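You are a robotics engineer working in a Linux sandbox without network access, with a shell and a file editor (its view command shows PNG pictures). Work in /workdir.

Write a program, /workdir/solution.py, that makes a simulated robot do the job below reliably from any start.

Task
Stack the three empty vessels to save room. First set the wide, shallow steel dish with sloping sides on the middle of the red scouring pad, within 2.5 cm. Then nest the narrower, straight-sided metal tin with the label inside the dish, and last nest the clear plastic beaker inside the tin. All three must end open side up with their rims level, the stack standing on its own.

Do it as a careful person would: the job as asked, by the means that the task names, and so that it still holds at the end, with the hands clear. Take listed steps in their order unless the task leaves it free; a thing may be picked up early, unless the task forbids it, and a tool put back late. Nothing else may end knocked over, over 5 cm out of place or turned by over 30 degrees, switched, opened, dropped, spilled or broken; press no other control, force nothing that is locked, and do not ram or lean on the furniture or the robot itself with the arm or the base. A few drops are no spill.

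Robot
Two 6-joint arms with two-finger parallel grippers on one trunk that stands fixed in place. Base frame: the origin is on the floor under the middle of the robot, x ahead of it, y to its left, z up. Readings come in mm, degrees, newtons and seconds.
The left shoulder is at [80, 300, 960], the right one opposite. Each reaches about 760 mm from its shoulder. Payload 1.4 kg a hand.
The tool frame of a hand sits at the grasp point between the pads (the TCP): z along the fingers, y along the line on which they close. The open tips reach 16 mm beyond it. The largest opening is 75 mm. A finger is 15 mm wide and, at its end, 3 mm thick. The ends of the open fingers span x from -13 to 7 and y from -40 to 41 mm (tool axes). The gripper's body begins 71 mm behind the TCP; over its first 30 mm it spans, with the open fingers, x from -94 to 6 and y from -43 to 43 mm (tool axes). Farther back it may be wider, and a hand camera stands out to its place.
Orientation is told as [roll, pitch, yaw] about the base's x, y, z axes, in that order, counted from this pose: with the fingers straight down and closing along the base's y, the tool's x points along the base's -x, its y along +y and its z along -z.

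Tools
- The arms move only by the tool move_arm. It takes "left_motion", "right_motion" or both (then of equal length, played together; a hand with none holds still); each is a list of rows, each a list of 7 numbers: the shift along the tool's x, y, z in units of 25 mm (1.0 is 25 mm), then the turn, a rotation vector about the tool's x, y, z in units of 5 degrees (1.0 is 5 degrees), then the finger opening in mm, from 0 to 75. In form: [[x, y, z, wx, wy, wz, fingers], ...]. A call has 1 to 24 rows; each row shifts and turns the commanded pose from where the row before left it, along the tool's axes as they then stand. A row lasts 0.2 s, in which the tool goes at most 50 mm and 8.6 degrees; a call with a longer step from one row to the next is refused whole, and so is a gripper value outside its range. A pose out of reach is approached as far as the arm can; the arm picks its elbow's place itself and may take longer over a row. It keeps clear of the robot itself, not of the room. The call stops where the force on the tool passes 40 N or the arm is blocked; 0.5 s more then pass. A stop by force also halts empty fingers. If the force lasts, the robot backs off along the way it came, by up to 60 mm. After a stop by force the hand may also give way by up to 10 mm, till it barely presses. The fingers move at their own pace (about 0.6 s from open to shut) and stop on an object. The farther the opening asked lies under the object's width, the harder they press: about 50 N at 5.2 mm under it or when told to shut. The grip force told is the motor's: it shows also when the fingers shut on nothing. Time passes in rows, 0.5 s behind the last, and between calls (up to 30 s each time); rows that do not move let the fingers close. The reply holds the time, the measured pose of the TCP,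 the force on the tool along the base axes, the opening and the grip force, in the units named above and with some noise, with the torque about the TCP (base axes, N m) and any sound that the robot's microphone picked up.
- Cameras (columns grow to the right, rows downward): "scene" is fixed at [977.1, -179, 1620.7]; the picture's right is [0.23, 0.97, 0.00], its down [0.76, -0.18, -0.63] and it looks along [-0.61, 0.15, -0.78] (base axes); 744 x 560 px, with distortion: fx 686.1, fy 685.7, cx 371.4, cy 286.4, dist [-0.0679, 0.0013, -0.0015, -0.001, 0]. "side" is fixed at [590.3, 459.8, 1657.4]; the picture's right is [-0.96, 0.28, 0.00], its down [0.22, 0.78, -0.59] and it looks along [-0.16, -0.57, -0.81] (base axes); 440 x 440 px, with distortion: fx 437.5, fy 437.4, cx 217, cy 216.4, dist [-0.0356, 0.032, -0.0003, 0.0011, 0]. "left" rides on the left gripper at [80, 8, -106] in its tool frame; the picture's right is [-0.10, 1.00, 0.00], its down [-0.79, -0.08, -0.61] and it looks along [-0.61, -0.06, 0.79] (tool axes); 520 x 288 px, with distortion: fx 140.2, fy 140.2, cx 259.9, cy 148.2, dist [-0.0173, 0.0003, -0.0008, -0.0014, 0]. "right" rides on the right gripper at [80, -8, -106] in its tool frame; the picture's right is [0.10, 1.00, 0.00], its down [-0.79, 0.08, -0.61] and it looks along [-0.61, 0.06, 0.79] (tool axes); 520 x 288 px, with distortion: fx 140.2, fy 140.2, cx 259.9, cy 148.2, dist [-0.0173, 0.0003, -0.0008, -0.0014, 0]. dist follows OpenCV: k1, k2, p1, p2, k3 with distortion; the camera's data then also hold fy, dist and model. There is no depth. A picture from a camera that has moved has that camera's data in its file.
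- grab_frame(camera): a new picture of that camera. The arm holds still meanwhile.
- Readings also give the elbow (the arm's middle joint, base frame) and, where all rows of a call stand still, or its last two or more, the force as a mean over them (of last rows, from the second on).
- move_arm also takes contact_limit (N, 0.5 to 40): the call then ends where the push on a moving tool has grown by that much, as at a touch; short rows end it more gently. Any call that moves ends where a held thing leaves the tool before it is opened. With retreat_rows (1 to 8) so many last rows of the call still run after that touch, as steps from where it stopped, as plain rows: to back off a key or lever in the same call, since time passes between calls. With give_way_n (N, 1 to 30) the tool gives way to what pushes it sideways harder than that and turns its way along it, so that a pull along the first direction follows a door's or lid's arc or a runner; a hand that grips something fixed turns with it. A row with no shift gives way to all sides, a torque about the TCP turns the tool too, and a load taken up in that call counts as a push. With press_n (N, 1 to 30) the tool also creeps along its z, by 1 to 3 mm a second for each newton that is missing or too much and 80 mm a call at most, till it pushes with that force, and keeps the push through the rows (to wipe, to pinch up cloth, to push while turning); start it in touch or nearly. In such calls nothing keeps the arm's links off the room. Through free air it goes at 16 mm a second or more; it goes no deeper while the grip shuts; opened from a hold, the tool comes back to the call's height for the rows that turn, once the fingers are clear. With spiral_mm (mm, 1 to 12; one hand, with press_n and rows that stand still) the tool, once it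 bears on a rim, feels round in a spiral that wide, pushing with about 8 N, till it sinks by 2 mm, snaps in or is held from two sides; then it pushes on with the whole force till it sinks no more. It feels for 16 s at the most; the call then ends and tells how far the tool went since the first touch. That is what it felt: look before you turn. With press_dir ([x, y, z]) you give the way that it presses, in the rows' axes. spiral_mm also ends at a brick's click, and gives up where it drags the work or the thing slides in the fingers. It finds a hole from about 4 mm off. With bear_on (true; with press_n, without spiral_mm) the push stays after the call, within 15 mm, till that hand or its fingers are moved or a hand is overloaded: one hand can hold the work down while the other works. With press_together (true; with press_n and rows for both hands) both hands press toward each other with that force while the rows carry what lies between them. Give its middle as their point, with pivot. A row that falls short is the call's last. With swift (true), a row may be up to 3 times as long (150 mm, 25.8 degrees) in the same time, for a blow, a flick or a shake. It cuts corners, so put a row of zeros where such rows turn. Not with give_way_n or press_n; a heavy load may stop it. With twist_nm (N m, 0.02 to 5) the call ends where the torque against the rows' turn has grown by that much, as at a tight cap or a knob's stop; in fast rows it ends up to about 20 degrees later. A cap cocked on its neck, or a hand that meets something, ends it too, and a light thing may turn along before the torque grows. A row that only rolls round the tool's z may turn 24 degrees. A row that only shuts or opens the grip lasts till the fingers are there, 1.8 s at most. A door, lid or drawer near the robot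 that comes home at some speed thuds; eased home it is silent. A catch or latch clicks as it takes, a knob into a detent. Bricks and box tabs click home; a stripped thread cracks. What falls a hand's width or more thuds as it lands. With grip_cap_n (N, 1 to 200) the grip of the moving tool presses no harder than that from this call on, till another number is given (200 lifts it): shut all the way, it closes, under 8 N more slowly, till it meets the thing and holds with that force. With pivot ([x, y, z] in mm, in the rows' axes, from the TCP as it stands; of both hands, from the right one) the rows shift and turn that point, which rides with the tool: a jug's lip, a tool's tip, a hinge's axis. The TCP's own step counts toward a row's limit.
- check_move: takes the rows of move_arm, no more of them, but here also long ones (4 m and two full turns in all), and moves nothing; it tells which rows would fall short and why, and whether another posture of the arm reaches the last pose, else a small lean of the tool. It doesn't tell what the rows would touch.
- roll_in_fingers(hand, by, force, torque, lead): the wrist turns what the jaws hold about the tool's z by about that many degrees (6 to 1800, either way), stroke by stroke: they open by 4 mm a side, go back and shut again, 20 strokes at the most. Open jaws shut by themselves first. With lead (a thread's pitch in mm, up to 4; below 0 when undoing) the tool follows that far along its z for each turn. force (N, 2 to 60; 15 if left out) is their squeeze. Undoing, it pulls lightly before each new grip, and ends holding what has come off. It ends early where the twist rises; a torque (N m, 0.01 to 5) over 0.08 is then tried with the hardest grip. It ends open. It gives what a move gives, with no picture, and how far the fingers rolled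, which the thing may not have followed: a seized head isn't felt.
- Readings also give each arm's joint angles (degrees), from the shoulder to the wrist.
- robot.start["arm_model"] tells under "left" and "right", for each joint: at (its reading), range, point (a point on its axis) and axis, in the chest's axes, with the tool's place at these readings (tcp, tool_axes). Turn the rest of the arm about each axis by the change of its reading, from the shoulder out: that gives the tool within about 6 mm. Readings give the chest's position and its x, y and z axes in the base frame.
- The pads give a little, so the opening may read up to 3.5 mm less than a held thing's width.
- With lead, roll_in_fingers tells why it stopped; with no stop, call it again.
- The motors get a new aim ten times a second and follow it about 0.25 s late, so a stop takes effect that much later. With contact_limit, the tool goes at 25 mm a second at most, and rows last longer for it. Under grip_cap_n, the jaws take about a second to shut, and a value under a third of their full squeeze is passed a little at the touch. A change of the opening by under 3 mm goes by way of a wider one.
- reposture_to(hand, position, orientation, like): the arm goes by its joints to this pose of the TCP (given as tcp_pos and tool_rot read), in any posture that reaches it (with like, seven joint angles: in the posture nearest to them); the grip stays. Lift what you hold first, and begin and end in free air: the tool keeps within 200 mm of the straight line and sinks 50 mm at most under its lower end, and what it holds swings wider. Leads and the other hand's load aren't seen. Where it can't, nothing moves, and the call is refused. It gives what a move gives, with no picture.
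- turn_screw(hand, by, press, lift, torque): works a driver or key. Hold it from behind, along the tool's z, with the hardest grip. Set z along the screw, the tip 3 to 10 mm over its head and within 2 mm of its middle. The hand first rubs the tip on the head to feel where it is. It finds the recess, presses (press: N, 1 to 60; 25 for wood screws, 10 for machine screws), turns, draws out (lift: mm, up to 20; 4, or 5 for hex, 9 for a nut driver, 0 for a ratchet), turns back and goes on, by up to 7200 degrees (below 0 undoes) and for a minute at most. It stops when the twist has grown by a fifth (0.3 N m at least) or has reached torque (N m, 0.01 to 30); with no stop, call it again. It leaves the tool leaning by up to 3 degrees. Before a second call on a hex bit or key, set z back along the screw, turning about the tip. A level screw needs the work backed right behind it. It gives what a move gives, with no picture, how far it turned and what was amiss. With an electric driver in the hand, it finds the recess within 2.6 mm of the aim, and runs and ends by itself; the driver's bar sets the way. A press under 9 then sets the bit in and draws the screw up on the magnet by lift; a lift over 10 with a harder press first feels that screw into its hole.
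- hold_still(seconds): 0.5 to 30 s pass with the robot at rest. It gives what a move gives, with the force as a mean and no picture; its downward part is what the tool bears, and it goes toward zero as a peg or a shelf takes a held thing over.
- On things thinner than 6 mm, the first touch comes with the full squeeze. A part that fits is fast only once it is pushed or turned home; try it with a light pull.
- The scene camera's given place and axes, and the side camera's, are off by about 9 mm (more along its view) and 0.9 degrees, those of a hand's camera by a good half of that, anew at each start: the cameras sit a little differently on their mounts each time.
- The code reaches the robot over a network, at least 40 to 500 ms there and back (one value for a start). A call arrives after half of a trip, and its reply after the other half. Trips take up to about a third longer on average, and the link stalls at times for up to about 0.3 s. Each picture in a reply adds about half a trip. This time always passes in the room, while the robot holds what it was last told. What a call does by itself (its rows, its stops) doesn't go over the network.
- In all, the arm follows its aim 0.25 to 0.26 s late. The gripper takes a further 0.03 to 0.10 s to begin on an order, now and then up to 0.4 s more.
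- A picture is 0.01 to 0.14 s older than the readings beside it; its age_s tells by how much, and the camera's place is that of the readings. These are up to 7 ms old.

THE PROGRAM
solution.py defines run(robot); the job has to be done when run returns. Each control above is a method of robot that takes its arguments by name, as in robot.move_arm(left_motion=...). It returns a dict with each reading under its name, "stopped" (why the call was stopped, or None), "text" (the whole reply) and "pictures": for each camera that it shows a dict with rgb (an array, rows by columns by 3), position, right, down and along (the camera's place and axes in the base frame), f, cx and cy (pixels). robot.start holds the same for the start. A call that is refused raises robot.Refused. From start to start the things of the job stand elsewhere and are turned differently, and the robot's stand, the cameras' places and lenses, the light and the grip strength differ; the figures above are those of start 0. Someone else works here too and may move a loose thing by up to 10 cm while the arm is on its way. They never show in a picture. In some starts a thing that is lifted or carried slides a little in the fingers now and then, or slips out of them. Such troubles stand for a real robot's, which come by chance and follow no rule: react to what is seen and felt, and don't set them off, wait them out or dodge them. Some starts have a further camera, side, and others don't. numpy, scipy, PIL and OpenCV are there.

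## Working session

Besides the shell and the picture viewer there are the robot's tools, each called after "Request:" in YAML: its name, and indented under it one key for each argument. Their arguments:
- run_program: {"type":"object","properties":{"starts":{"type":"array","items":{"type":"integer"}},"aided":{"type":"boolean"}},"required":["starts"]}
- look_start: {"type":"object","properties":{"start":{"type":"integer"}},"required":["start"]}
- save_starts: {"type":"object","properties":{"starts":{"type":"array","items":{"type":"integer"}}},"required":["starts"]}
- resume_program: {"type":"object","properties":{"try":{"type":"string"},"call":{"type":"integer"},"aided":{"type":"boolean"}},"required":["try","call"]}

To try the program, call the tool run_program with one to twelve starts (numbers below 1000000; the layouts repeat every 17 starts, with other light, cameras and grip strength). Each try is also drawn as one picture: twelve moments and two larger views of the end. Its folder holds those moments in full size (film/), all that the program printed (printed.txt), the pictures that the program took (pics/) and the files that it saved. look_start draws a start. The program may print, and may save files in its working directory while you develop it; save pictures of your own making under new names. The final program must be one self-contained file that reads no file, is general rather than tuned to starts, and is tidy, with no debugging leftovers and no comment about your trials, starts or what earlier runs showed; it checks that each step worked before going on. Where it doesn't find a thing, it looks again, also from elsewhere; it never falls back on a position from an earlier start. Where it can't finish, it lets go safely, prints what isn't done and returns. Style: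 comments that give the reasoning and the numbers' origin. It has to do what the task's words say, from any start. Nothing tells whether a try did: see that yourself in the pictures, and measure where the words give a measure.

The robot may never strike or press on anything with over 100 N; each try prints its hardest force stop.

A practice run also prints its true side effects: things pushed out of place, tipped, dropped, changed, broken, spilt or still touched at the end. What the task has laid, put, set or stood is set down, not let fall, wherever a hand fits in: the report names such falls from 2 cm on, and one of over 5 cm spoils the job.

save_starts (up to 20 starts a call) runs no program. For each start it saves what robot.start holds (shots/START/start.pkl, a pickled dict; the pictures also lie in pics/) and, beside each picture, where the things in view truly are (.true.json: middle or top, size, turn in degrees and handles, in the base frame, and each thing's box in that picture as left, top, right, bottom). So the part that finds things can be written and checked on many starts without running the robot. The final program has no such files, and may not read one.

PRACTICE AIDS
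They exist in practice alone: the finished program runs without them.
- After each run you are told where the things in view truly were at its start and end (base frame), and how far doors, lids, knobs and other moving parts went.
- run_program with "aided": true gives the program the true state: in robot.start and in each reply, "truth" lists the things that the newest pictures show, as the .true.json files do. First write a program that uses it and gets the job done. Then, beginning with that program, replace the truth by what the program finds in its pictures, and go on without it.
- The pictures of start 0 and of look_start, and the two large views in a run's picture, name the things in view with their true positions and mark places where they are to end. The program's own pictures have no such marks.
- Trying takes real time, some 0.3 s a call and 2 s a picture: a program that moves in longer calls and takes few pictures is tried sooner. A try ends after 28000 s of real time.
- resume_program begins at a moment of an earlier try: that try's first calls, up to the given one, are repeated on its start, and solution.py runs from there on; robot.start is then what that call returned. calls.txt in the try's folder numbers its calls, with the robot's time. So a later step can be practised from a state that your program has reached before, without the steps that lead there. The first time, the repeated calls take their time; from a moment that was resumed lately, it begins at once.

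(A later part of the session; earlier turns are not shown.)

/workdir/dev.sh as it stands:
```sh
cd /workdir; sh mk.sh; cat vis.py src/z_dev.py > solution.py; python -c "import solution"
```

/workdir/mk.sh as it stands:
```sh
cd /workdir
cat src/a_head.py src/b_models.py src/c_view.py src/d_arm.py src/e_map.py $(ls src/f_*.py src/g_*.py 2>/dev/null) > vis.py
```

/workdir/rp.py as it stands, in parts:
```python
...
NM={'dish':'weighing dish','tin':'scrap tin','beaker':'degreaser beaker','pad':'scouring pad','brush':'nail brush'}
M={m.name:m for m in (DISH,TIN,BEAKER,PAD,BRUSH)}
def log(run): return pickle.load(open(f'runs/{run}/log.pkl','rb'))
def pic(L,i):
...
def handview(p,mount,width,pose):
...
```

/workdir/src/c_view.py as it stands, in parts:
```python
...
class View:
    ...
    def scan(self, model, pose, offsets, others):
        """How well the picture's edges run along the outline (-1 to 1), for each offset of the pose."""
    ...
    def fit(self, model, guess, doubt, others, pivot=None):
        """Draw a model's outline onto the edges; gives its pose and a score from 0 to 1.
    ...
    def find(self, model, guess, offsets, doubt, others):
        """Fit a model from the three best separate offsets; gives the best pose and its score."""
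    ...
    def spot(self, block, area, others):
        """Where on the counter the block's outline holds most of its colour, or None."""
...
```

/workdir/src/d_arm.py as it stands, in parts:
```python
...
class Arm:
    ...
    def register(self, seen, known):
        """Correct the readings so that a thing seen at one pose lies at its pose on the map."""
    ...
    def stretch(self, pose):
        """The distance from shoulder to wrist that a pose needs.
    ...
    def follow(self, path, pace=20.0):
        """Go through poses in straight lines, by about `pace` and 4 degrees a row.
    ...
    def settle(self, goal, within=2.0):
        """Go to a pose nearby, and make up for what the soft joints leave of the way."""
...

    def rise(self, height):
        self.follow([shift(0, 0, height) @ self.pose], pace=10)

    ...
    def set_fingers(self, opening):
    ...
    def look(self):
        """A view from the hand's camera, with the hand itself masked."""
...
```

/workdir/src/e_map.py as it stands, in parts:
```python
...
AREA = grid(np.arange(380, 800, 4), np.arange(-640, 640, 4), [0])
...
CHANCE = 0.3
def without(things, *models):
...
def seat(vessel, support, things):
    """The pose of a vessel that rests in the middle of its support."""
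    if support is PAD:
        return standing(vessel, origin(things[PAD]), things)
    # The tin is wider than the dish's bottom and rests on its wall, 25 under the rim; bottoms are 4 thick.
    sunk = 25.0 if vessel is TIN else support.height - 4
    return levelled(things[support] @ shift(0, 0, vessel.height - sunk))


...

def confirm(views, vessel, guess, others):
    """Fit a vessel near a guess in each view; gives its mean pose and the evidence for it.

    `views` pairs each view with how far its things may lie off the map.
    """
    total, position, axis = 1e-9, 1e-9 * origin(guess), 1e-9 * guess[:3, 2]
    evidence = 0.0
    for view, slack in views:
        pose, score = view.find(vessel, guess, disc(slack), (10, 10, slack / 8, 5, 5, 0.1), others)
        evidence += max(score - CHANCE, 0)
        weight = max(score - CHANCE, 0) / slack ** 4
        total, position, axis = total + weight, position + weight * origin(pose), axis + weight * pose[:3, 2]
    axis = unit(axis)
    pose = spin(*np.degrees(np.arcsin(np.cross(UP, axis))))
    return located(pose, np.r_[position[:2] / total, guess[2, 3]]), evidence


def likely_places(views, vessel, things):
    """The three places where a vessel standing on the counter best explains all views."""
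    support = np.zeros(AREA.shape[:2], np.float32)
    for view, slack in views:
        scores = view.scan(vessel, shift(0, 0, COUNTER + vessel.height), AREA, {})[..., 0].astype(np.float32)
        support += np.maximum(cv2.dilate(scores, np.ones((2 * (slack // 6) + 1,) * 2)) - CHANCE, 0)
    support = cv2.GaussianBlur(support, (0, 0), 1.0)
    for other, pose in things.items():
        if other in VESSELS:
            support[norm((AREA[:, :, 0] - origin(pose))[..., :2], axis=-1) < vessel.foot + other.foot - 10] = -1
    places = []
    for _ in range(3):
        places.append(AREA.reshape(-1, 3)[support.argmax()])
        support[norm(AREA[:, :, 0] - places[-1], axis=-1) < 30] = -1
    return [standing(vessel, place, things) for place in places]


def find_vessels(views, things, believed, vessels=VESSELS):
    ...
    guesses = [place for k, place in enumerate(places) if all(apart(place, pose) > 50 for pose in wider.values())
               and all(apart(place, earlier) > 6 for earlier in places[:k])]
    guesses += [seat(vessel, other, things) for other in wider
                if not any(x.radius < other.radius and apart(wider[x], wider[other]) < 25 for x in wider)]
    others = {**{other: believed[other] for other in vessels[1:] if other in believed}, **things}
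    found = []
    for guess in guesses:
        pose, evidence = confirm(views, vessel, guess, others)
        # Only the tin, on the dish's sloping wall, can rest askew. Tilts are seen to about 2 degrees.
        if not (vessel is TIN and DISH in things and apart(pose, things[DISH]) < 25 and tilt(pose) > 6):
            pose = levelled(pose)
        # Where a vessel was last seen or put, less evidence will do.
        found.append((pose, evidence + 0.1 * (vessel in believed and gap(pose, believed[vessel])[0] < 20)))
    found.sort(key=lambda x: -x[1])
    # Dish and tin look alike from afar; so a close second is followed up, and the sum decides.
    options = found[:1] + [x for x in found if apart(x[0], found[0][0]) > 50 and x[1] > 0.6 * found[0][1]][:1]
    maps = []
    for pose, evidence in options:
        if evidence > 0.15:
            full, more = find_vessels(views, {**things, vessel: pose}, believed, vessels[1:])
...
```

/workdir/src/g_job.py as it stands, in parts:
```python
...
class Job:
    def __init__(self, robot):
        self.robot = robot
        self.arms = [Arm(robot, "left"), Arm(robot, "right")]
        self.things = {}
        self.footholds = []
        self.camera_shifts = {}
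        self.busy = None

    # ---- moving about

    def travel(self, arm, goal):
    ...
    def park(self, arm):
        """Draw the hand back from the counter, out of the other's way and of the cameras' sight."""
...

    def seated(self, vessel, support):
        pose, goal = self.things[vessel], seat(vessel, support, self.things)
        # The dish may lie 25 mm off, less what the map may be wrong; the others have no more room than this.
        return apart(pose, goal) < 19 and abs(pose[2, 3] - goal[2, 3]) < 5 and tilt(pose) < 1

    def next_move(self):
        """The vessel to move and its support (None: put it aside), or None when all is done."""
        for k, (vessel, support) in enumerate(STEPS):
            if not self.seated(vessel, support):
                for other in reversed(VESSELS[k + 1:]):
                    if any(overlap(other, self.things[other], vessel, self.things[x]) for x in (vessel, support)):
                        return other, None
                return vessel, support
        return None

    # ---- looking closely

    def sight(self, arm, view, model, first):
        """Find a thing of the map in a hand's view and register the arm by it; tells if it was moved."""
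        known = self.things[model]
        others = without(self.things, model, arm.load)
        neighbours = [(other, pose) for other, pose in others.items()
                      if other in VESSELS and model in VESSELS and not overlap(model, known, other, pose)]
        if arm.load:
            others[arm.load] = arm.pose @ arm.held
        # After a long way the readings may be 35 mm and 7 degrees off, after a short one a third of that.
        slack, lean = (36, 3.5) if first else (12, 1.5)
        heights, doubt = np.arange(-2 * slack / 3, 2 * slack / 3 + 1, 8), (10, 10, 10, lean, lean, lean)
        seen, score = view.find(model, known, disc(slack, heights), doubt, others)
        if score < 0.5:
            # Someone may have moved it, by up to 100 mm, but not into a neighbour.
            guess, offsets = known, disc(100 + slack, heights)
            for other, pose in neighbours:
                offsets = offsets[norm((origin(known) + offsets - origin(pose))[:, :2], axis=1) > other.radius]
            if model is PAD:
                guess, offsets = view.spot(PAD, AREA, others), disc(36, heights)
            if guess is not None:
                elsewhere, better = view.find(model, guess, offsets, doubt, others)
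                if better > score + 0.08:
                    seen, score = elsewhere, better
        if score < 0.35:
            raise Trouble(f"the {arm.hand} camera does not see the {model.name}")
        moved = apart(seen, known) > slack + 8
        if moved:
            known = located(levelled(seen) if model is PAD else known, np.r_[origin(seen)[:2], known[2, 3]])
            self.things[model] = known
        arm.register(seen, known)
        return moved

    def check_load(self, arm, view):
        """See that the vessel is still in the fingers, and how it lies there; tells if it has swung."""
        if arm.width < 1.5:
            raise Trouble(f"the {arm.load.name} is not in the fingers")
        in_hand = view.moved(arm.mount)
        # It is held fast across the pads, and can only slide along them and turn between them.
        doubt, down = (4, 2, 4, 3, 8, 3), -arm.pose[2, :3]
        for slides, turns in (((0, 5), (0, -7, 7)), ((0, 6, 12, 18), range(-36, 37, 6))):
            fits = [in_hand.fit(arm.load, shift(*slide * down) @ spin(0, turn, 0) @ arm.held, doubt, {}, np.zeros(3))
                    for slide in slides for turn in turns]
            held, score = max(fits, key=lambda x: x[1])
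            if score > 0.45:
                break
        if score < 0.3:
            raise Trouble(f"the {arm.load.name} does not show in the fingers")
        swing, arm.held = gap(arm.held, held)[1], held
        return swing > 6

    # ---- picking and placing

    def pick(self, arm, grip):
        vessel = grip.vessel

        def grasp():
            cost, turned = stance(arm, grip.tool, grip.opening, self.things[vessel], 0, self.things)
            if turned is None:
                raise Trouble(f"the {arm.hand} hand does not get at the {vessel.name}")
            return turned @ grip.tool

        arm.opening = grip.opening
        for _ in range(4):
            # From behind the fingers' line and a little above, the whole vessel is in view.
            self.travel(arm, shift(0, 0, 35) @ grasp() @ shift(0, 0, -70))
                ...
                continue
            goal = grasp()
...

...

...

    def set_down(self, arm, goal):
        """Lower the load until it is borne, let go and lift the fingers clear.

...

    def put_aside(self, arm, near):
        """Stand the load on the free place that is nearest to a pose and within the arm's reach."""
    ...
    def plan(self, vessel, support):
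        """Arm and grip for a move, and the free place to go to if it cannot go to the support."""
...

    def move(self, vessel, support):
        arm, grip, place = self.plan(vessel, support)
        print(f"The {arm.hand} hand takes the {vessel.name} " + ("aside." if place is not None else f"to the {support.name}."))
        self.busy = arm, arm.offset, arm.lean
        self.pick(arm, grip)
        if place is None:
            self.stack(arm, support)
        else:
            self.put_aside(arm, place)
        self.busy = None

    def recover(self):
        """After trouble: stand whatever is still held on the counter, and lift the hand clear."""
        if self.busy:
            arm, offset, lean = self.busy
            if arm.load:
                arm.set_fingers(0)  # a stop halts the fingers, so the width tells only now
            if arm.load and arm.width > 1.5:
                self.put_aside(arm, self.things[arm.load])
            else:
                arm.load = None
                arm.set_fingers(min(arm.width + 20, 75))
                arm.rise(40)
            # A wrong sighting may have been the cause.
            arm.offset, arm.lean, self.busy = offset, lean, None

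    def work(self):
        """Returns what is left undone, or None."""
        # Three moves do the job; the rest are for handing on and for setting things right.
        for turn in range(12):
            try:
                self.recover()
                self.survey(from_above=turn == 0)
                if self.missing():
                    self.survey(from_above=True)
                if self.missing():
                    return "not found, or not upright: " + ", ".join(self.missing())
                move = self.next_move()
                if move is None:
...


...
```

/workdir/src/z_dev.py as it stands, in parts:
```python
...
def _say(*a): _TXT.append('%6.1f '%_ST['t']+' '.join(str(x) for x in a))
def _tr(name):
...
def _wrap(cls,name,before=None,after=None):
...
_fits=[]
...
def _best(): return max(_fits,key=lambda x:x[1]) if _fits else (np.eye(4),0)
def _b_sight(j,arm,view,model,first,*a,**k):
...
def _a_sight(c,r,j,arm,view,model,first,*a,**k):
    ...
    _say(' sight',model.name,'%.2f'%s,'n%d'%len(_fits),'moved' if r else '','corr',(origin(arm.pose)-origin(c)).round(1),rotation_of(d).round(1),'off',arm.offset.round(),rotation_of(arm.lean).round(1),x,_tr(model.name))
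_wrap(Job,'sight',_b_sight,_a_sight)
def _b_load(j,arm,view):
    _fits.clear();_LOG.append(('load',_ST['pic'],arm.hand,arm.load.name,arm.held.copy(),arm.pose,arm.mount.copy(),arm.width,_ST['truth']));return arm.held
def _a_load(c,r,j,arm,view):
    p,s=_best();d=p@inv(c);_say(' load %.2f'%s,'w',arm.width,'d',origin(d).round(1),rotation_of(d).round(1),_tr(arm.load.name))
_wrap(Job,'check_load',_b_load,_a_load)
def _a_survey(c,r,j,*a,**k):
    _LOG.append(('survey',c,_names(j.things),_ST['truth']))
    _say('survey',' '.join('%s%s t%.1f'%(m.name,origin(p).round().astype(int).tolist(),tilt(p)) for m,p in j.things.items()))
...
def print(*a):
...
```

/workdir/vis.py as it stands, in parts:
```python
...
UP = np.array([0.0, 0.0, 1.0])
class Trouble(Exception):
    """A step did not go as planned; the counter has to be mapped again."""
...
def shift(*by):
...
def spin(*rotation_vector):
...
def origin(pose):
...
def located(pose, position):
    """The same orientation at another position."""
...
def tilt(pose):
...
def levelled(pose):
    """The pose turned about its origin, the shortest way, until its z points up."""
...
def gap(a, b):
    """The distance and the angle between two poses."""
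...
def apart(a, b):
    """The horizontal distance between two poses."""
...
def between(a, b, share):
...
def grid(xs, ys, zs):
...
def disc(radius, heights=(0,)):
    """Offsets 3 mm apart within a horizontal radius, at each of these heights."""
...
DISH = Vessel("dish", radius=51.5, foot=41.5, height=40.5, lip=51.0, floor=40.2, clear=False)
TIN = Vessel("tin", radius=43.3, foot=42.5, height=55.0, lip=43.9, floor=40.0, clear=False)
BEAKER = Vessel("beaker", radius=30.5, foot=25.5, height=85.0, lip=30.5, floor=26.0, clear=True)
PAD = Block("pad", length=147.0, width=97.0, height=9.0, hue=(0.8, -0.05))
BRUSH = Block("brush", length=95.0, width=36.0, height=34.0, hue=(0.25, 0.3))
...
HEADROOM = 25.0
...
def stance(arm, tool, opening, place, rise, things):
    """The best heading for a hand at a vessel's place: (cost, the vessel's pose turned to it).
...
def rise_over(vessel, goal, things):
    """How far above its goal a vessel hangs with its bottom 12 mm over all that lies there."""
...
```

```bash
cd /workdir && python - <<'E'
p='src/e_map.py';s=open(p).read()
old=s[s.index('def confirm('):s.index('def likely_places')]
new='''def confirm(views, vessel, guess, others):
    """Fit an upright vessel near a guess in each view; gives its mean pose and the evidence for it.

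    `views` pairs each view with how far its things may lie off the map.
    """
    evidence, weights, places = 0.0, [], []
    for view, slack in views:
        pose, score = view.find(vessel, guess, disc(slack), (10, 10, slack / 8, 4, 4, 0.1), others)
        evidence += max(score - CHANCE, 0)
        weights.append(max(score - CHANCE, 1e-6) / slack ** 4)
        places.append(origin(pose)[:2])
    return shift(*np.average(places, 0, weights), guess[2, 3]), evidence


'''
s=s.replace(old,new)
s=s.replace('''        # Only the tin, on the dish's sloping wall, can rest askew. Tilts are seen to about 2 degrees.
        if not (vessel is TIN and DISH in things and apart(pose, things[DISH]) < 25 and tilt(pose) > 6):
            pose = levelled(pose)
''','')
s=s.replace("    return levelled(things[support] @ shift(0, 0, vessel.height - sunk))","    return shift(*origin(things[support]) + (vessel.height - sunk) * UP)")
open(p,'w').write(s)

p='src/d_arm.py';s=open(p).read()
old=s[s.index('        for _ in range(3):\n            way, angle'):s.index('    def rise')]
new='''        for share in (1, 0.75, 0.5):  # a stretched arm overshoots
            way, angle = gap(self.pose, goal)
            if way < within and angle < within / 3:
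                break
            self.follow([between(self.pose, goal, share)], pace=10)

'''
s=s.replace(old,new)
open(p,'w').write(s)

p='src/g_job.py';s=open(p).read()
old=s[s.index('    def seated('):s.index('    def next_move')]
new='''    def seated(self, vessel, support):
        pose, goal = self.things[vessel], seat(vessel, support, self.things)
        # The dish may lie 25 mm off, less what the map may be wrong; the others have no more room than this.
        return apart(pose, goal) < 19 and abs(pose[2, 3] - goal[2, 3]) < 5 and vessel not in self.askew

'''
s=s.replace(old,new)
old=s[s.index('    # ---- looking closely'):s.index('    def set_down(')]
new='''    # ---- looking closely

    def search(self, arm, view, model, guess, offsets, lean):
        """A thing's pose in a hand's view and its score; `lean` is the doubt about the hand's tilt."""
        others = without(self.things, model)
        if arm.load:
            others[arm.load] = arm.pose @ arm.held
        return view.find(model, guess, offsets, (3 * lean,) * 3 + (lean,) * 3, others)

    def sight(self, arm, view, model, first):
        """Find a thing of the map in a hand's view and register the arm by it; tells if it was moved."""
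        known = self.things[model]
        # After a long way the readings may be 35 mm and 7 degrees off, after a short one a third of that.
        slack, heights, lean = (36, range(-24, 25, 8), 3.5) if first else (12, (-8, 0, 8), 1.5)
        seen, score = self.search(arm, view, model, known, disc(slack, heights), lean)
        if score < 0.5:
            # Someone may have moved it, by up to 100 mm, but not into a neighbour.
            guess, offsets = known, disc(100 + slack, heights)
            for other, pose in without(self.things, PAD, BRUSH, arm.load).items():
                if apart(pose, known) > 25:
                    offsets = offsets[norm((origin(known) + offsets - origin(pose))[:, :2], axis=1) > other.radius]
            if model is PAD:
                guess, offsets = view.spot(PAD, AREA, without(self.things, arm.load)), disc(36, heights)
            if guess is not None:
                elsewhere, better = self.search(arm, view, model, guess, offsets, lean)
                # The more places are tried, the better the best of them fits by chance.
                if better > max(score, 0.37) + 0.08:
                    seen, score = elsewhere, better
        if score < 0.35:
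            raise Trouble(f"the {arm.hand} camera does not see the {model.name}")
        moved = apart(seen, known) > slack + 8
        if moved:
            known = located(levelled(seen) if model is PAD else known, np.r_[origin(seen)[:2], known[2, 3]])
            self.things[model] = known
        arm.register(seen, known)
        return moved

    def check_load(self, arm, view):
        """See that the vessel is still in the fingers, and how it lies there; tells if it has swung."""
        if arm.width < 1.5:
            raise Trouble(f"the {arm.load.name} is not in the fingers")
        view = view.moved(arm.mount)
        # It can slide along the pads and turn between them; a curved wall also rolls a little on them.
        for slide, turn in ((6, 6), (18, 36)):
            span, starts = np.arange(-slide, slide + 1, 3), []
            offsets = grid(span, [0], span).reshape(-1, 3)
            for roll, angle in itertools.product((-5, 0, 5), range(-turn, turn + 1, 6)):
                guess = spin(*roll * arm.held[:3, 0]) @ spin(0, angle, 0) @ arm.held
                scores = view.scan(arm.load, guess, offsets, {})
                starts.append((scores.max(), shift(*offsets[scores.argmax()]) @ guess))
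            starts = [arm.held] + [guess for _, guess in sorted(starts, key=lambda x: -x[0])[:5]]
            held, score = max((view.fit(arm.load, guess, (4, 2, 4, 3, 8, 3), {}, pivot=np.zeros(3)) for guess in starts),
                              key=lambda x: x[1])
            if score > 0.42:
                break
        if score < 0.3:
            raise Trouble(f"the {arm.load.name} does not show in the fingers")
        swing, arm.held = tilt(inv(arm.held) @ held), held
        return swing > 6

    def check_level(self, arm):
        """Draw the hand back and look at the tin, which can rest askew on the dish's sloping wall."""
        arm.follow([arm.pose @ shift(0, 0, -70)])
        seen, score = arm.look().find(TIN, self.things[TIN], disc(9), (4, 4, 4, 5, 5, 5), without(self.things, TIN))
        # The tilt is seen to about 2 degrees; each new try makes do with a little more.
        if score > 0.4 and tilt(seen) > self.tilt_limit:
            print(f"The tin lies {tilt(seen):.0f} degrees askew.")
            self.askew, self.tilt_limit = {TIN}, self.tilt_limit + 2

    # ---- picking and placing

    def approach(self, arm, grip):
        """Bring the open fingers over a vessel by sight; gives the hand's pose to grip it, or None if it was moved."""
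        vessel, arm.opening = grip.vessel, grip.opening
        _, turned = stance(arm, grip.tool, grip.opening, self.things[vessel], 0, self.things)
        goal = turned @ grip.tool
        # From behind the fingers' line and a little above, the whole vessel is in view.
        self.travel(arm, shift(0, 0, 35) @ goal @ shift(0, 0, -70))
        if self.sight(arm, arm.look(), vessel, first=True) or arm.stretch(goal) > arm.FULL_STRETCH:
            return None
        arm.settle(shift(0, 0, 38) @ goal, within=4)  # the tips are 15 mm above the rim
        return None if self.sight(arm, arm.look(), vessel, first=False) else goal

    def pick(self, arm, grip, goal):
        vessel = grip.vessel
        arm.settle(shift(0, 0, 30) @ goal)
        arm.follow([goal], pace=8)
        arm.settle(goal, within=3)
        if gap(arm.pose, goal)[0] > 8:
            raise Trouble(f"the fingers do not get round the {vessel.name}")
        held = inv(arm.pose) @ goal @ inv(grip.tool)
        arm.set_fingers(0)
        narrowest, widest = (2.5, 12) if grip.side else (50, 66)
        if not narrowest < arm.width < widest:
            raise Trouble(f"the fingers closed to {arm.width} mm, which is not the {vessel.name}")
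        # Closing has drawn the vessel into the middle between the pads.
        arm.load, arm.held = vessel, shift(0, inv(grip.tool)[1, 3] - held[1, 3], 0) @ held
        self.busy, self.askew = (arm, arm.offset, arm.lean), self.askew - {vessel}
        arm.rise(rise_over(vessel, self.things[vessel], self.things) + HEADROOM - 8)
        self.check_load(arm, arm.look())

    def hang_over(self, arm, place, short=0):
        """Carry the load above a place, or stop short of it and as far to the side.

        Gives the load's pose at the place, turned to suit the arm, and its rise.
        """
        rise = rise_over(arm.load, place, self.things)
        _, turned = stance(arm, inv(arm.held), arm.width, place, rise, without(self.things, arm.load))
        if turned is None:
            raise Trouble(f"the {arm.hand} hand does not get the {arm.load.name} to its place")
        side = np.sign((inv(turned) @ arm.pose)[1, 3])
        self.travel(arm, turned @ shift(-short, side * short, rise + HEADROOM - 8) @ inv(arm.held))
        return turned, rise

    def stack(self, arm, support):
        """Bring the load level over the middle of its support, by sight, and set it down."""
        vessel = arm.load
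        for _ in range(4):
            # From right above, the tall beaker leaves only half of the tin in the picture.
            goal, rise = self.hang_over(arm, seat(vessel, support, self.things), 85 if vessel is BEAKER else 0)
            view = arm.look()
            if not self.check_load(arm, view) | self.sight(arm, view, support, first=True):
                break
        else:
            raise Trouble(f"the {vessel.name} or the {support.name} does not keep still")
        over = shift(0, 0, rise) @ goal
        if vessel is BEAKER:
            arm.follow([shift(0, 0, 10) @ over @ inv(arm.held)])
        for _ in range(6):
            arm.settle(over @ inv(arm.held))
            view = arm.look()
            self.check_load(arm, view)
            seen, score = self.search(arm, view, support, self.things[support], disc(9), 1.0)
            if score > 0.2:  # so near to the expected place, half of an outline will do
                arm.register(seen, self.things[support])
            load = arm.pose @ arm.held
            # The tin has 6 mm of room in the dish and stays as tilted as it is put in.
            exact = 2.0 if vessel is TIN else 4.0
            if apart(load, over) < exact and tilt(load) < 0.75 * exact:
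                break
        if apart(load, over) > 2.5 * exact or tilt(load) > 2 * exact:
            raise Trouble(f"the {vessel.name} does not come to lie over the {support.name}")
        self.set_down(arm, goal)

'''
s=s.replace(old,new)
old=s[s.index('    def move(self'):s.index('    def work(')]
new='''    def move(self, vessel, support):
        for _ in range(4):
            arm, grip, place = self.plan(vessel, support)
            for other in self.arms:
                if other is not arm:
                    self.park(other)
            self.busy = arm, arm.offset, arm.lean
            goal = self.approach(arm, grip)
            if goal is not None:
                break
        else:
            raise Trouble(f"the {vessel.name} does not stay in its place")
        print(f"The {arm.hand} hand takes the {vessel.name} " + ("aside." if place is not None else f"to the {support.name}."))
        self.pick(arm, grip, goal)
        if place is None:
            self.stack(arm, support)
            if vessel is not DISH:
                self.check_level(arm)
        else:
            self.put_aside(arm, place)
        self.busy = None

    def recover(self):
        """After trouble: stand whatever is still held on the counter, and lift the hand clear."""
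        if self.busy:
            # A wrong sighting may have been the cause, so the last proven registration counts again.
            arm, arm.offset, arm.lean = self.busy
            if arm.load:
                arm.set_fingers(0)  # a stop halts the fingers, so the width tells only now
            if arm.load and arm.width > 1.5:
                self.put_aside(arm, self.things[arm.load])
            else:
                arm.load = None
                arm.set_fingers(min(arm.width + 20, 75))
                arm.rise(40)
            self.busy = None

'''
s=s.replace(old,new)
s=s.replace("        self.busy = None\n\n    # ---- moving","        self.busy = None\n        self.askew, self.tilt_limit = set(), 5\n\n    # ---- moving")
open(p,'w').write(s)

p='src/z_dev.py';s=open(p).read()
s=s.replace("_wrap(Job,'sight',_b_sight,_a_sight)","""_wrap(Job,'sight',_b_sight,_a_sight)
def _b_search(j,arm,view,model,guess,offsets,lean):
    if lean==1.0: return _b_sight(j,arm,view,model,False)
def _a_search(c,r,j,arm,view,model,guess,offsets,lean):
    if lean==1.0:
        a=copy.copy(arm);a.register(r[0],guess);_a_sight(c,False,j,a,view,model,False)
_wrap(Job,'search',_b_search,_a_search)
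_wrap(Job,'check_level',lambda j,a:_fits.clear(),lambda c,r,j,a:_say('level %.2f tilt %.1f'%(_best()[1],tilt(_best()[0])),_tr('tin'),_tr('beaker')))""")
open(p,'w').write(s)
E
sh dev.sh; cat > t_ld.py <<'E'
from rp import *
import glob,os,sys,time
class A: pass
R={}
for d in sorted(glob.glob('runs/009_*')):
    run=os.path.basename(d);L=log(run);E=[e for e in L if e[0]=='load']
    for k,e in enumerate(E[:14]):
        _,pi,hand,name,held,ap,mount,width,T=e
        v=handview(pic(L,pi),mount,width,mount);a=A();a.load=M[name];a.held=held;a.mount=mount;a.width=width
        t=time.time()
        try: Job.check_load(None,a,v)
        except Trouble: print(run,k,'trouble');continue
        t=time.time()-t
        s=v.fit(a.load,a.held,(.1,)*6,{})[1];d=a.held@inv(held)
        R.setdefault(name,[]).append([s,tilt(inv(held)@a.held),norm(origin(a.held)-origin(held)),tilt(ap@a.held)-T[NM[name]]['tilt'],t])
        if s<.42 or abs(R[name][-1][3])>4: print(run,k,name,np.round(R[name][-1],2),T[NM[name]]['tilt'])
for k,r in R.items(): print(k,len(r),np.percentile(r,[5,50,95],axis=0).T.round(2).tolist())
E
python t_ld.py
```

```text
009_start1 7 tin [ 0.47  0.39  0.37 -4.85  0.08] 5
009_start10 8 beaker [0.8  5.1  3.27 5.15 0.09] 0
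009_start12 12 beaker [ 0.62  0.78  0.34 -5.07  0.07] 6
009_start13 7 tin [0.48 2.68 7.43 4.91 0.08] 3
009_start13 8 tin [ 0.54  4.28  5.38 -8.36  0.08] 13
009_start13 12 tin [ 0.54  2.42 20.11 -4.34  0.28] 9
009_start13 13 tin [ 0.61  5.96 15.88 -7.58  0.28] 13
009_start5 13 beaker [0.75 4.9  3.58 4.36 0.07] 1
009_start9 10 beaker [ 0.59  0.61  0.72 -5.47  0.07] 6
009_start9 11 beaker [ 0.6   0.71  0.69 -5.44  0.07] 6
009_start9 13 beaker [0.63 6.33 4.23 5.78 0.07] 0
dish 30 [[0.58, 0.64, 0.73], [0.11, 0.73, 2.44], [0.2, 0.94, 6.9], [-0.96, -0.12, 0.95], [0.08, 0.08, 0.1]]
tin 44 [[0.45, 0.56, 0.66], [0.15, 1.04, 5.62], [0.27, 1.21, 7.39], [-4.77, -0.25, 1.59], [0.08, 0.08, 0.11]]
beaker 35 [[0.53, 0.6, 0.82], [0.4, 1.3, 4.96], [0.36, 1.86, 6.0], [-5.19, 0.02, 4.6], [0.07, 0.07, 0.07]]
```

```bash
cd /workdir && python - <<'E'
p='src/g_job.py';s=open(p).read()
s=s.replace('''            held, score = max((view.fit(arm.load, guess, (4, 2, 4, 3, 8, 3), {}, pivot=np.zeros(3)) for guess in starts),
                              key=lambda x: x[1])
''','''            fits = [view.fit(arm.load, guess, (3, 2, 3, 3, 4, 3), {}, pivot=np.zeros(3)) for guess in starts]
            # Of fits that are about as good, the one with the least change is believed.
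            held, score = max(fits, key=lambda fit: fit[1] - 0.004 * sum(gap(fit[0], arm.held)))
''')
open(p,'w').write(s)
E
sh dev.sh; python t_ld.py | tail -3
cat > sm.py <<'E'
import sys,glob,re,pickle,numpy as np,os
for d in sorted(glob.glob('runs/%s_*'%sys.argv[1]),key=lambda x:int(x.split('start')[1])):
    t=open(d+'/dev.txt').read();L=t.split('\n')
    pl=[' '.join(l.split()[2:6])+('*' if 'None' not in l else '') for l in L if ' plan ' in l]
    print(os.path.basename(d),'NS' if 'NO SIDE' in t else '',' / '.join(pl))
    lv=[re.sub(r'tin\[.*?\] ','',l.split('level ')[1]).split('beaker')[0] for l in L if ' level ' in l]
    sc={}
    for l in L:
        m=re.search(r'sight (\w+) ([\d.]+) n\d+ (moved)?',l)
        if m: sc.setdefault(m[1]+('L' if 'load rel' in l else ''),[]).append(m[2][1:]+('m' if m[3] else ''))
    print('    ',' '.join('%s:%s'%(k,','.join(v)) for k,v in sc.items()),'| level',' ; '.join(lv))
    for l in L:
        if 'Trouble' in l or 'STOP' in l or 'askew' in l or 'Error' in l: print('     !',l[:150])
E
```

```text
dish 30 [[0.49, 0.65, 0.73], [0.08, 0.62, 2.49], [0.21, 0.98, 7.22], [-1.94, 0.21, 0.71], [0.08, 0.08, 0.09]]
tin 44 [[0.45, 0.56, 0.65], [0.14, 0.69, 5.28], [0.23, 1.07, 7.53], [-4.82, -0.34, 1.24], [0.08, 0.08, 0.13]]
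beaker 35 [[0.52, 0.6, 0.82], [0.3, 0.99, 4.68], [0.47, 1.01, 4.49], [-5.28, -0.37, 3.85], [0.07, 0.07, 0.08]]
```

Request:
run_program:
  starts: [6,13,5,14,11,7]
  aided: true

```text
start 6: the program ran to its end; ended at 202 s after 95 calls; force stops 0; side effects: none; picture: runs/010_start6/film.png
truly, at the start (base frame, mm): weighing dish middle [648.0, -365.0, 820.0], turned 55.0 degrees; scouring pad middle [632.0, -132.0, 805.0], turned 108.0 degrees; scrap tin middle [500.0, -505.0, 828.0], turned 164.0 degrees; degreaser beaker middle [501.0, -11.0, 843.0], turned 111.0 degrees; nail brush middle [575.0, 129.0, 817.0], turned -90.0 degrees; jaws drawer middle [652.0, 185.0, 687.0], slid to 0.0 (shut 0.0, open 420.0); green start button middle [736.0, -435.0, 850.0], slid to -0.0 (shut 0.0, open 4.0); black stop button middle [736.0, -485.0, 850.0], slid to -0.0 (shut 0.0, open 4.0); blue count clear button middle [736.0, -535.0, 850.0], slid to -0.0 (shut 0.0, open 4.0); collets drawer middle [652.0, 185.0, 557.0], slid to 0.0 (shut 0.0, open 420.0)
truly, at the end (base frame, mm): weighing dish middle [639.0, -129.0, 829.0], turned 83.0 degrees; scouring pad middle [634.0, -131.0, 804.0], turned 108.0 degrees; scrap tin middle [638.0, -129.0, 853.0], turned -147.0 degrees; degreaser beaker middle [644.0, -127.0, 872.0], turned 95.0 degrees; nail brush middle [575.0, 129.0, 817.0], turned -90.0 degrees; green start button middle [736.0, -435.0, 850.0], slid to -0.0 (shut 0.0, open 4.0); black stop button middle [736.0, -485.0, 850.0], slid to -0.0 (shut 0.0, open 4.0); blue count clear button middle [736.0, -535.0, 850.0], slid to -0.0 (shut 0.0, open 4.0)
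truly, parts that move: jaws drawer slides from 0 (shut) to 420 (open) mm: 0 at the start, 0 to 0 on the way, 0 at the end; green start button slides from 0 (shut) to 4 (open) mm: -0 at the start, -0 to -0 on the way, -0 at the end; black stop button slides from 0 (shut) to 4 (open) mm: -0 at the start, -0 to -0 on the way, -0 at the end; blue count clear button slides from 0 (shut) to 4 (open) mm: -0 at the start, -0 to -0 on the way, -0 at the end; collets drawer slides from 0 (shut) to 420 (open) mm: 0 at the start, 0 to 0 on the way, 0 at the end; cell light switch turns from 0 (shut) to 90 (open) degrees: 90 at the start, 90 to 90 on the way, 90 at the end; console emergency stop slides from 0 (shut) to 8 (open) mm: 0 at the start, 0 to 0 on the way, 0 at the end; main switch turns from 0 (shut) to 90 (open) degrees: 90 at the start, 90 to 90 on the way, 90 at the end
The three vessels are stacked on the pad.

start 13: the program ran to its end; ended at 168 s after 101 calls; force stops 0; side effects: none; picture: runs/010_start13/film.png
truly, at the start (base frame, mm): weighing dish middle [579.0, -160.0, 820.0], turned 67.0 degrees; scouring pad middle [618.0, 0.0, 805.0], turned 158.0 degrees; scrap tin middle [630.0, -419.0, 828.0], turned 43.0 degrees; degreaser beaker middle [589.0, 131.0, 843.0], turned -13.0 degrees; nail brush middle [575.0, 269.0, 817.0], turned -90.0 degrees; jaws drawer middle [652.0, 185.0, 687.0], slid to 0.0 (shut 0.0, open 420.0); green start button middle [736.0, -435.0, 850.0], slid to -0.0 (shut 0.0, open 4.0); black stop button middle [736.0, -485.0, 850.0], slid to -0.0 (shut 0.0, open 4.0); blue count clear button middle [736.0, -535.0, 850.0], slid to -0.0 (shut 0.0, open 4.0); collets drawer middle [652.0, 185.0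, 557.0], slid to 0.0 (shut 0.0, open 420.0)
truly, at the end (base frame, mm): weighing dish middle [619.0, 7.0, 829.0], turned 77.0 degrees; scouring pad middle [618.0, 0.0, 804.0], turned 158.0 degrees; scrap tin middle [618.0, 7.0, 853.0], turned 93.0 degrees; degreaser beaker middle [621.0, 1.0, 872.0], turned -23.0 degrees; nail brush middle [575.0, 269.0, 817.0], turned -90.0 degrees
truly, parts that move: jaws drawer slides from 0 (shut) to 420 (open) mm: 0 at the start, 0 to 0 on the way, 0 at the end; green start button slides from 0 (shut) to 4 (open) mm: -0 at the start, -0 to -0 on the way, -0 at the end; black stop button slides from 0 (shut) to 4 (open) mm: -0 at the start, -0 to -0 on the way, -0 at the end; blue count clear button slides from 0 (shut) to 4 (open) mm: -0 at the start, -0 to -0 on the way, -0 at the end; collets drawer slides from 0 (shut) to 420 (open) mm: 0 at the start, 0 to 0 on the way, 0 at the end; cell light switch turns from 0 (shut) to 90 (open) degrees: 90 at the start, 90 to 90 on the way, 90 at the end; console emergency stop slides from 0 (shut) to 8 (open) mm: 0 at the start, 0 to 0 on the way, 0 at the end; narrow cupboard door turns from 0 (shut) to 100 (open) degrees: 0 at the start, 0 to 0 on the way, 0 at the end
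The three vessels are stacked on the pad.

start 5: the program ran to its end; ended at 264 s after 128 calls; force stops 0; side effects: none; picture: runs/010_start5/film.png
truly, at the start (base frame, mm): weighing dish middle [602.0, -21.0, 820.0], turned -80.0 degrees; scouring pad middle [589.0, 195.0, 805.0], turned 96.0 degrees; scrap tin middle [553.0, -205.0, 828.0], turned -150.0 degrees; degreaser beaker middle [710.0, 464.0, 843.0], turned 142.0 degrees; nail brush middle [625.0, 490.0, 817.0], turned -90.0 degrees; jaws drawer middle [702.0, 235.0, 687.0], slid to 0.0 (shut 0.0, open 420.0); green start button middle [786.0, -385.0, 850.0], slid to -0.0 (shut 0.0, open 4.0); black stop button middle [786.0, -435.0, 850.0], slid to -0.0 (shut 0.0, open 4.0); blue count clear button middle [786.0, -485.0, 850.0], slid to -0.0 (shut 0.0, open 4.0)
truly, at the end (base frame, mm): weighing dish middle [596.0, 197.0, 829.0], turned -57.0 degrees; scouring pad middle [590.0, 195.0, 804.0], turned 96.0 degrees; scrap tin middle [595.0, 197.0, 853.0], turned -96.0 degrees; degreaser beaker middle [600.0, 195.0, 872.0], turned 107.0 degrees; nail brush middle [625.0, 490.0, 817.0], turned -90.0 degrees
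truly, parts that move: jaws drawer slides from 0 (shut) to 420 (open) mm: 0 at the start, 0 to 0 on the way, 0 at the end; green start button slides from 0 (shut) to 4 (open) mm: -0 at the start, -0 to -0 on the way, -0 at the end; black stop button slides from 0 (shut) to 4 (open) mm: -0 at the start, -0 to -0 on the way, -0 at the end; blue count clear button slides from 0 (shut) to 4 (open) mm: -0 at the start, -0 to -0 on the way, -0 at the end; cell light switch turns from 0 (shut) to 90 (open) degrees: 90 at the start, 90 to 90 on the way, 90 at the end; console emergency stop slides from 0 (shut) to 8 (open) mm: 0 at the start, 0 to 0 on the way, 0 at the end; collets drawer slides from 0 (shut) to 420 (open) mm: 0 at the start, 0 to 0 on the way, 0 at the end; narrow cupboard door turns from 0 (shut) to 100 (open) degrees: 0 at the start, 0 to 0 on the way, 0 at the end
The three vessels are stacked on the pad.

start 14: the program ran to its end; ended at 193 s after 105 calls; force stops 0; side effects: none; picture: runs/010_start14/film.png
truly, at the start (base frame, mm): weighing dish middle [632.0, -162.0, 820.0], turned -43.0 degrees; scouring pad middle [568.0, 64.0, 805.0], turned 114.0 degrees; scrap tin middle [633.0, -332.0, 828.0], turned 40.0 degrees; degreaser beaker middle [479.0, 238.0, 843.0], turned -59.0 degrees; nail brush middle [575.0, 285.0, 817.0], turned -90.0 degrees; jaws drawer middle [652.0, 235.0, 687.0], slid to 0.0 (shut 0.0, open 420.0); green start button middle [736.0, -385.0, 850.0], slid to -0.0 (shut 0.0, open 4.0); black stop button middle [736.0, -435.0, 850.0], slid to -0.0 (shut 0.0, open 4.0); blue count clear button middle [736.0, -485.0, 850.0], slid to -0.0 (shut 0.0, open 4.0); collets drawer middle [652.0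, 235.0, 557.0], slid to 0.0 (shut 0.0, open 420.0); cell light switch middle [732.0, -556.0, 852.0], turned to 90.0 degrees (shut 0.0, open 90.0); console emergency stop middle [719.0, -600.0, 935.0], slid to 0.0 (shut 0.0, open 8.0)
truly, at the end (base frame, mm): weighing dish middle [574.0, 65.0, 829.0], turned -16.0 degrees; scouring pad middle [570.0, 64.0, 804.0], turned 114.0 degrees; scrap tin middle [573.0, 65.0, 853.0], turned 76.0 degrees; degreaser beaker middle [582.0, 59.0, 872.0], turned -75.0 degrees; nail brush middle [575.0, 285.0, 817.0], turned -90.0 degrees; green start button middle [736.0, -385.0, 850.0], slid to -0.0 (shut 0.0, open 4.0); black stop button middle [736.0, -435.0, 850.0], slid to -0.0 (shut 0.0, open 4.0); jaws drawer middle [652.0, 235.0, 687.0], slid to 0.0 (shut 0.0, open 420.0); blue count clear button middle [736.0, -485.0, 850.0], slid to -0.0 (shut 0.0, open 4.0)
truly, parts that move: jaws drawer slides from 0 (shut) to 420 (open) mm: 0 at the start, 0 to 0 on the way, 0 at the end; green start button slides from 0 (shut) to 4 (open) mm: -0 at the start, -0 to -0 on the way, -0 at the end; black stop button slides from 0 (shut) to 4 (open) mm: -0 at the start, -0 to -0 on the way, -0 at the end; blue count clear button slides from 0 (shut) to 4 (open) mm: -0 at the start, -0 to -0 on the way, -0 at the end; collets drawer slides from 0 (shut) to 420 (open) mm: 0 at the start, 0 to 0 on the way, 0 at the end; cell light switch turns from 0 (shut) to 90 (open) degrees: 90 at the start, 90 to 90 on the way, 90 at the end; console emergency stop slides from 0 (shut) to 8 (open) mm: 0 at the start, 0 to 0 on the way, 0 at the end; main switch turns from 0 (shut) to 90 (open) degrees: 90 at the start, 90 to 90 on the way, 90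 at the end
Trouble: the tin is not in the fingers.
Trouble: the right arm was stopped: stopped in row 1 (right hand): the held thing left the tool; the commanded pose is now the measured one.
The three vessels are stacked on the pad.

start 11: the program ran to its end; ended at 163 s after 99 calls; force stops 0; side effects: none; picture: runs/010_start11/film.png
truly, at the start (base frame, mm): weighing dish middle [523.0, -227.0, 820.0], turned 27.0 degrees; scouring pad middle [513.0, -94.0, 805.0], turned 179.0 degrees; scrap tin middle [515.0, -380.0, 828.0], turned -66.0 degrees; degreaser beaker middle [608.0, 36.0, 843.0], turned 56.0 degrees; nail brush middle [575.0, 205.0, 817.0], turned -90.0 degrees; jaws drawer middle [652.0, 235.0, 687.0], slid to 0.0 (shut 0.0, open 420.0); green start button middle [736.0, -385.0, 850.0], slid to -0.0 (shut 0.0, open 4.0); black stop button middle [736.0, -435.0, 850.0], slid to -0.0 (shut 0.0, open 4.0); blue count clear button middle [736.0, -485.0, 850.0], slid to -0.0 (shut 0.0, open 4.0); collets drawer middle [652.0, 235.0, 557.0], slid to 0.0 (shut 0.0, open 420.0); cell light switch middle [732.0, -556.0, 852.0], turned to 90.0 degrees (shut 0.0, open 90.0); console emergency stop middle [719.0, -600.0, 935.0], slid to 0.0 (shut 0.0, open 8.0)
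truly, at the end (base frame, mm): weighing dish middle [511.0, -92.0, 829.0], turned 54.0 degrees; scouring pad middle [514.0, -93.0, 804.0], turned 179.0 degrees; scrap tin middle [510.0, -92.0, 853.0], turned -20.0 degrees; degreaser beaker middle [516.0, -100.0, 872.0], turned 41.0 degrees; nail brush middle [575.0, 205.0, 817.0], turned -90.0 degrees; green start button middle [736.0, -385.0, 850.0], slid to -0.0 (shut 0.0, open 4.0); black stop button middle [736.0, -435.0, 850.0], slid to -0.0 (shut 0.0, open 4.0); jaws drawer middle [652.0, 235.0, 687.0], slid to 0.0 (shut 0.0, open 420.0); blue count clear button middle [736.0, -485.0, 850.0], slid to -0.0 (shut 0.0, open 4.0)
truly, parts that move: jaws drawer slides from 0 (shut) to 420 (open) mm: 0 at the start, 0 to 0 on the way, 0 at the end; green start button slides from 0 (shut) to 4 (open) mm: -0 at the start, -0 to -0 on the way, -0 at the end; black stop button slides from 0 (shut) to 4 (open) mm: -0 at the start, -0 to -0 on the way, -0 at the end; blue count clear button slides from 0 (shut) to 4 (open) mm: -0 at the start, -0 to -0 on the way, -0 at the end; collets drawer slides from 0 (shut) to 420 (open) mm: 0 at the start, 0 to 0 on the way, 0 at the end; cell light switch turns from 0 (shut) to 90 (open) degrees: 90 at the start, 90 to 90 on the way, 90 at the end; console emergency stop slides from 0 (shut) to 8 (open) mm: 0 at the start, 0 to 0 on the way, 0 at the end; main switch turns from 0 (shut) to 90 (open) degrees: 90 at the start, 90 to 90 on the way, 90 at the end
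The three vessels are stacked on the pad.

start 7: the program ran to its end; ended at 188 s after 106 calls; force stops 0; side effects: none; picture: runs/010_start7/film.png
truly, at the start (base frame, mm): weighing dish middle [574.0, -141.0, 820.0], turned 45.0 degrees; scouring pad middle [551.0, 84.0, 805.0], turned 45.0 degrees; scrap tin middle [553.0, -304.0, 828.0], turned 7.0 degrees; degreaser beaker middle [647.0, 226.0, 843.0], turned 161.0 degrees; nail brush middle [575.0, 338.0, 817.0], turned -90.0 degrees; jaws drawer middle [652.0, 285.0, 687.0], slid to 0.0 (shut 0.0, open 420.0); green start button middle [736.0, -335.0, 850.0], slid to -0.0 (shut 0.0, open 4.0); black stop button middle [736.0, -385.0, 850.0], slid to -0.0 (shut 0.0, open 4.0); blue count clear button middle [736.0, -435.0, 850.0], slid to -0.0 (shut 0.0, open 4.0); cell light switch middle [732.0, -506.0, 852.0], turned to 90.0 degrees (shut 0.0, open 90.0); console emergency stop middle [719.0, -550.0, 935.0], slid to 0.0 (shut 0.0, open 8.0); collets drawer middle [652.0, 285.0, 557.0], slid to 0.0 (shut 0.0, open 420.0); main switch middle [732.0, -581.0, 852.0], turned to 90.0 degrees (shut 0.0, open 90.0)
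truly, at the end (base frame, mm): weighing dish middle [561.0, 100.0, 829.0], turned 72.0 degrees; scouring pad middle [551.0, 84.0, 804.0], turned 45.0 degrees; scrap tin middle [562.0, 100.0, 853.0], turned 49.0 degrees; degreaser beaker middle [567.0, 96.0, 872.0], turned 146.0 degrees; nail brush middle [575.0, 338.0, 817.0], turned -90.0 degrees; green start button middle [736.0, -335.0, 850.0], slid to -0.0 (shut 0.0, open 4.0); console emergency stop middle [719.0, -550.0, 935.0], slid to 0.0 (shut 0.0, open 8.0); blue count clear button middle [736.0, -435.0, 850.0], slid to -0.0 (shut 0.0, open 4.0); jaws drawer middle [652.0, 285.0, 687.0], slid to 0.0 (shut 0.0, open 420.0)
truly, parts that move: jaws drawer slides from 0 (shut) to 420 (open) mm: 0 at the start, 0 to 0 on the way, 0 at the end; green start button slides from 0 (shut) to 4 (open) mm: -0 at the start, -0 to -0 on the way, -0 at the end; black stop button slides from 0 (shut) to 4 (open) mm: -0 at the start, -0 to -0 on the way, -0 at the end; blue count clear button slides from 0 (shut) to 4 (open) mm: -0 at the start, -0 to -0 on the way, -0 at the end; cell light switch turns from 0 (shut) to 90 (open) degrees: 90 at the start, 90 to 90 on the way, 90 at the end; console emergency stop slides from 0 (shut) to 8 (open) mm: 0 at the start, 0 to 0 on the way, 0 at the end; collets drawer slides from 0 (shut) to 420 (open) mm: 0 at the start, 0 to 0 on the way, 0 at the end; main switch turns from 0 (shut) to 90 (open) degrees: 90 at the start, 90 to 90 on the way, 90 at the end
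The three vessels are stacked on the pad.
```

```bash
cd /workdir && python sm.py 010
```

```text
010_start5  dish left 1 50 / tin right 1 40* / tin left 1 45 / beaker left 0 65
     dish:.59,.65 padL:.97,.92 tin:.58,.58,.78,.66 dishL:.82,.66 beaker:.77,.78 tinL:.67,.29,.29,.29 | level 0.63 tilt 2.3 t1  ; 0.53 tilt 0.2 t2 
010_start6 NS dish right 1 40 / tin right 1 45 / beaker right 0 50
     dish:.49,.60 padL:.96,.96 tin:.72,.60 dishL:.54,.56,.59 beaker:.70,.55 tinL:.55,.48 | level 0.49 tilt 2.0 t1  ; 0.51 tilt 1.9 t2 
010_start7  dish right 1 50 / tin right 1 55 / beaker left 0 40
     dish:.47,.59 padL:.65,.64,.62,.69,.66 tin:.75,.67 dishL:.53,.54 beaker:.60,.49 tinL:.55,.50 | level 0.64 tilt 1.1 t1  ; 0.54 tilt 0.4 t1 
010_start11 NS dish right -1 40 / tin right 1 40 / beaker left 0 50
     dish:.42,.51 padL:.84,.88 tin:.74,.66 dishL:.79,.81,.74 beaker:.66,.53 tinL:.60,.52,.56,.53 | level 0.65 tilt 1.2 t1  ; 0.63 tilt 1.4 t1 
010_start13 NS dish right -1 50 / tin right 1 55 / beaker left 0 65
     dish:.50,.55 padL:.83,.78 tin:.75,.63 dishL:.43,.66,.53 beaker:.63,.52 tinL:.66,.30,.32 | level 0.65 tilt 0.9 t2  ; 0.58 tilt 1.0 t3 
010_start14 NS dish right 1 50 / tin right -1 50 / tin right 1 50 / beaker left 0 40
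     dish:.54,.65 padL:.89,.95 tin:.82,.64,.81,.69 dishL:.63,.58 beaker:.54,.43 tinL:.53,.31 | level 0.63 tilt 0.4 t0  ; 0.43 tilt 2.2 t2 
     !   88.3 ## Trouble: the tin is not in the fingers.
     !   89.3 STOPPED stopped in row 1 (right hand): the held thing left the tool; the commanded pose is now the measured one
     !   89.3 ## Trouble: the right arm was stopped: stopped in row 1 (right hand): the held thing left the tool; the commanded pose is now the measured one.
```

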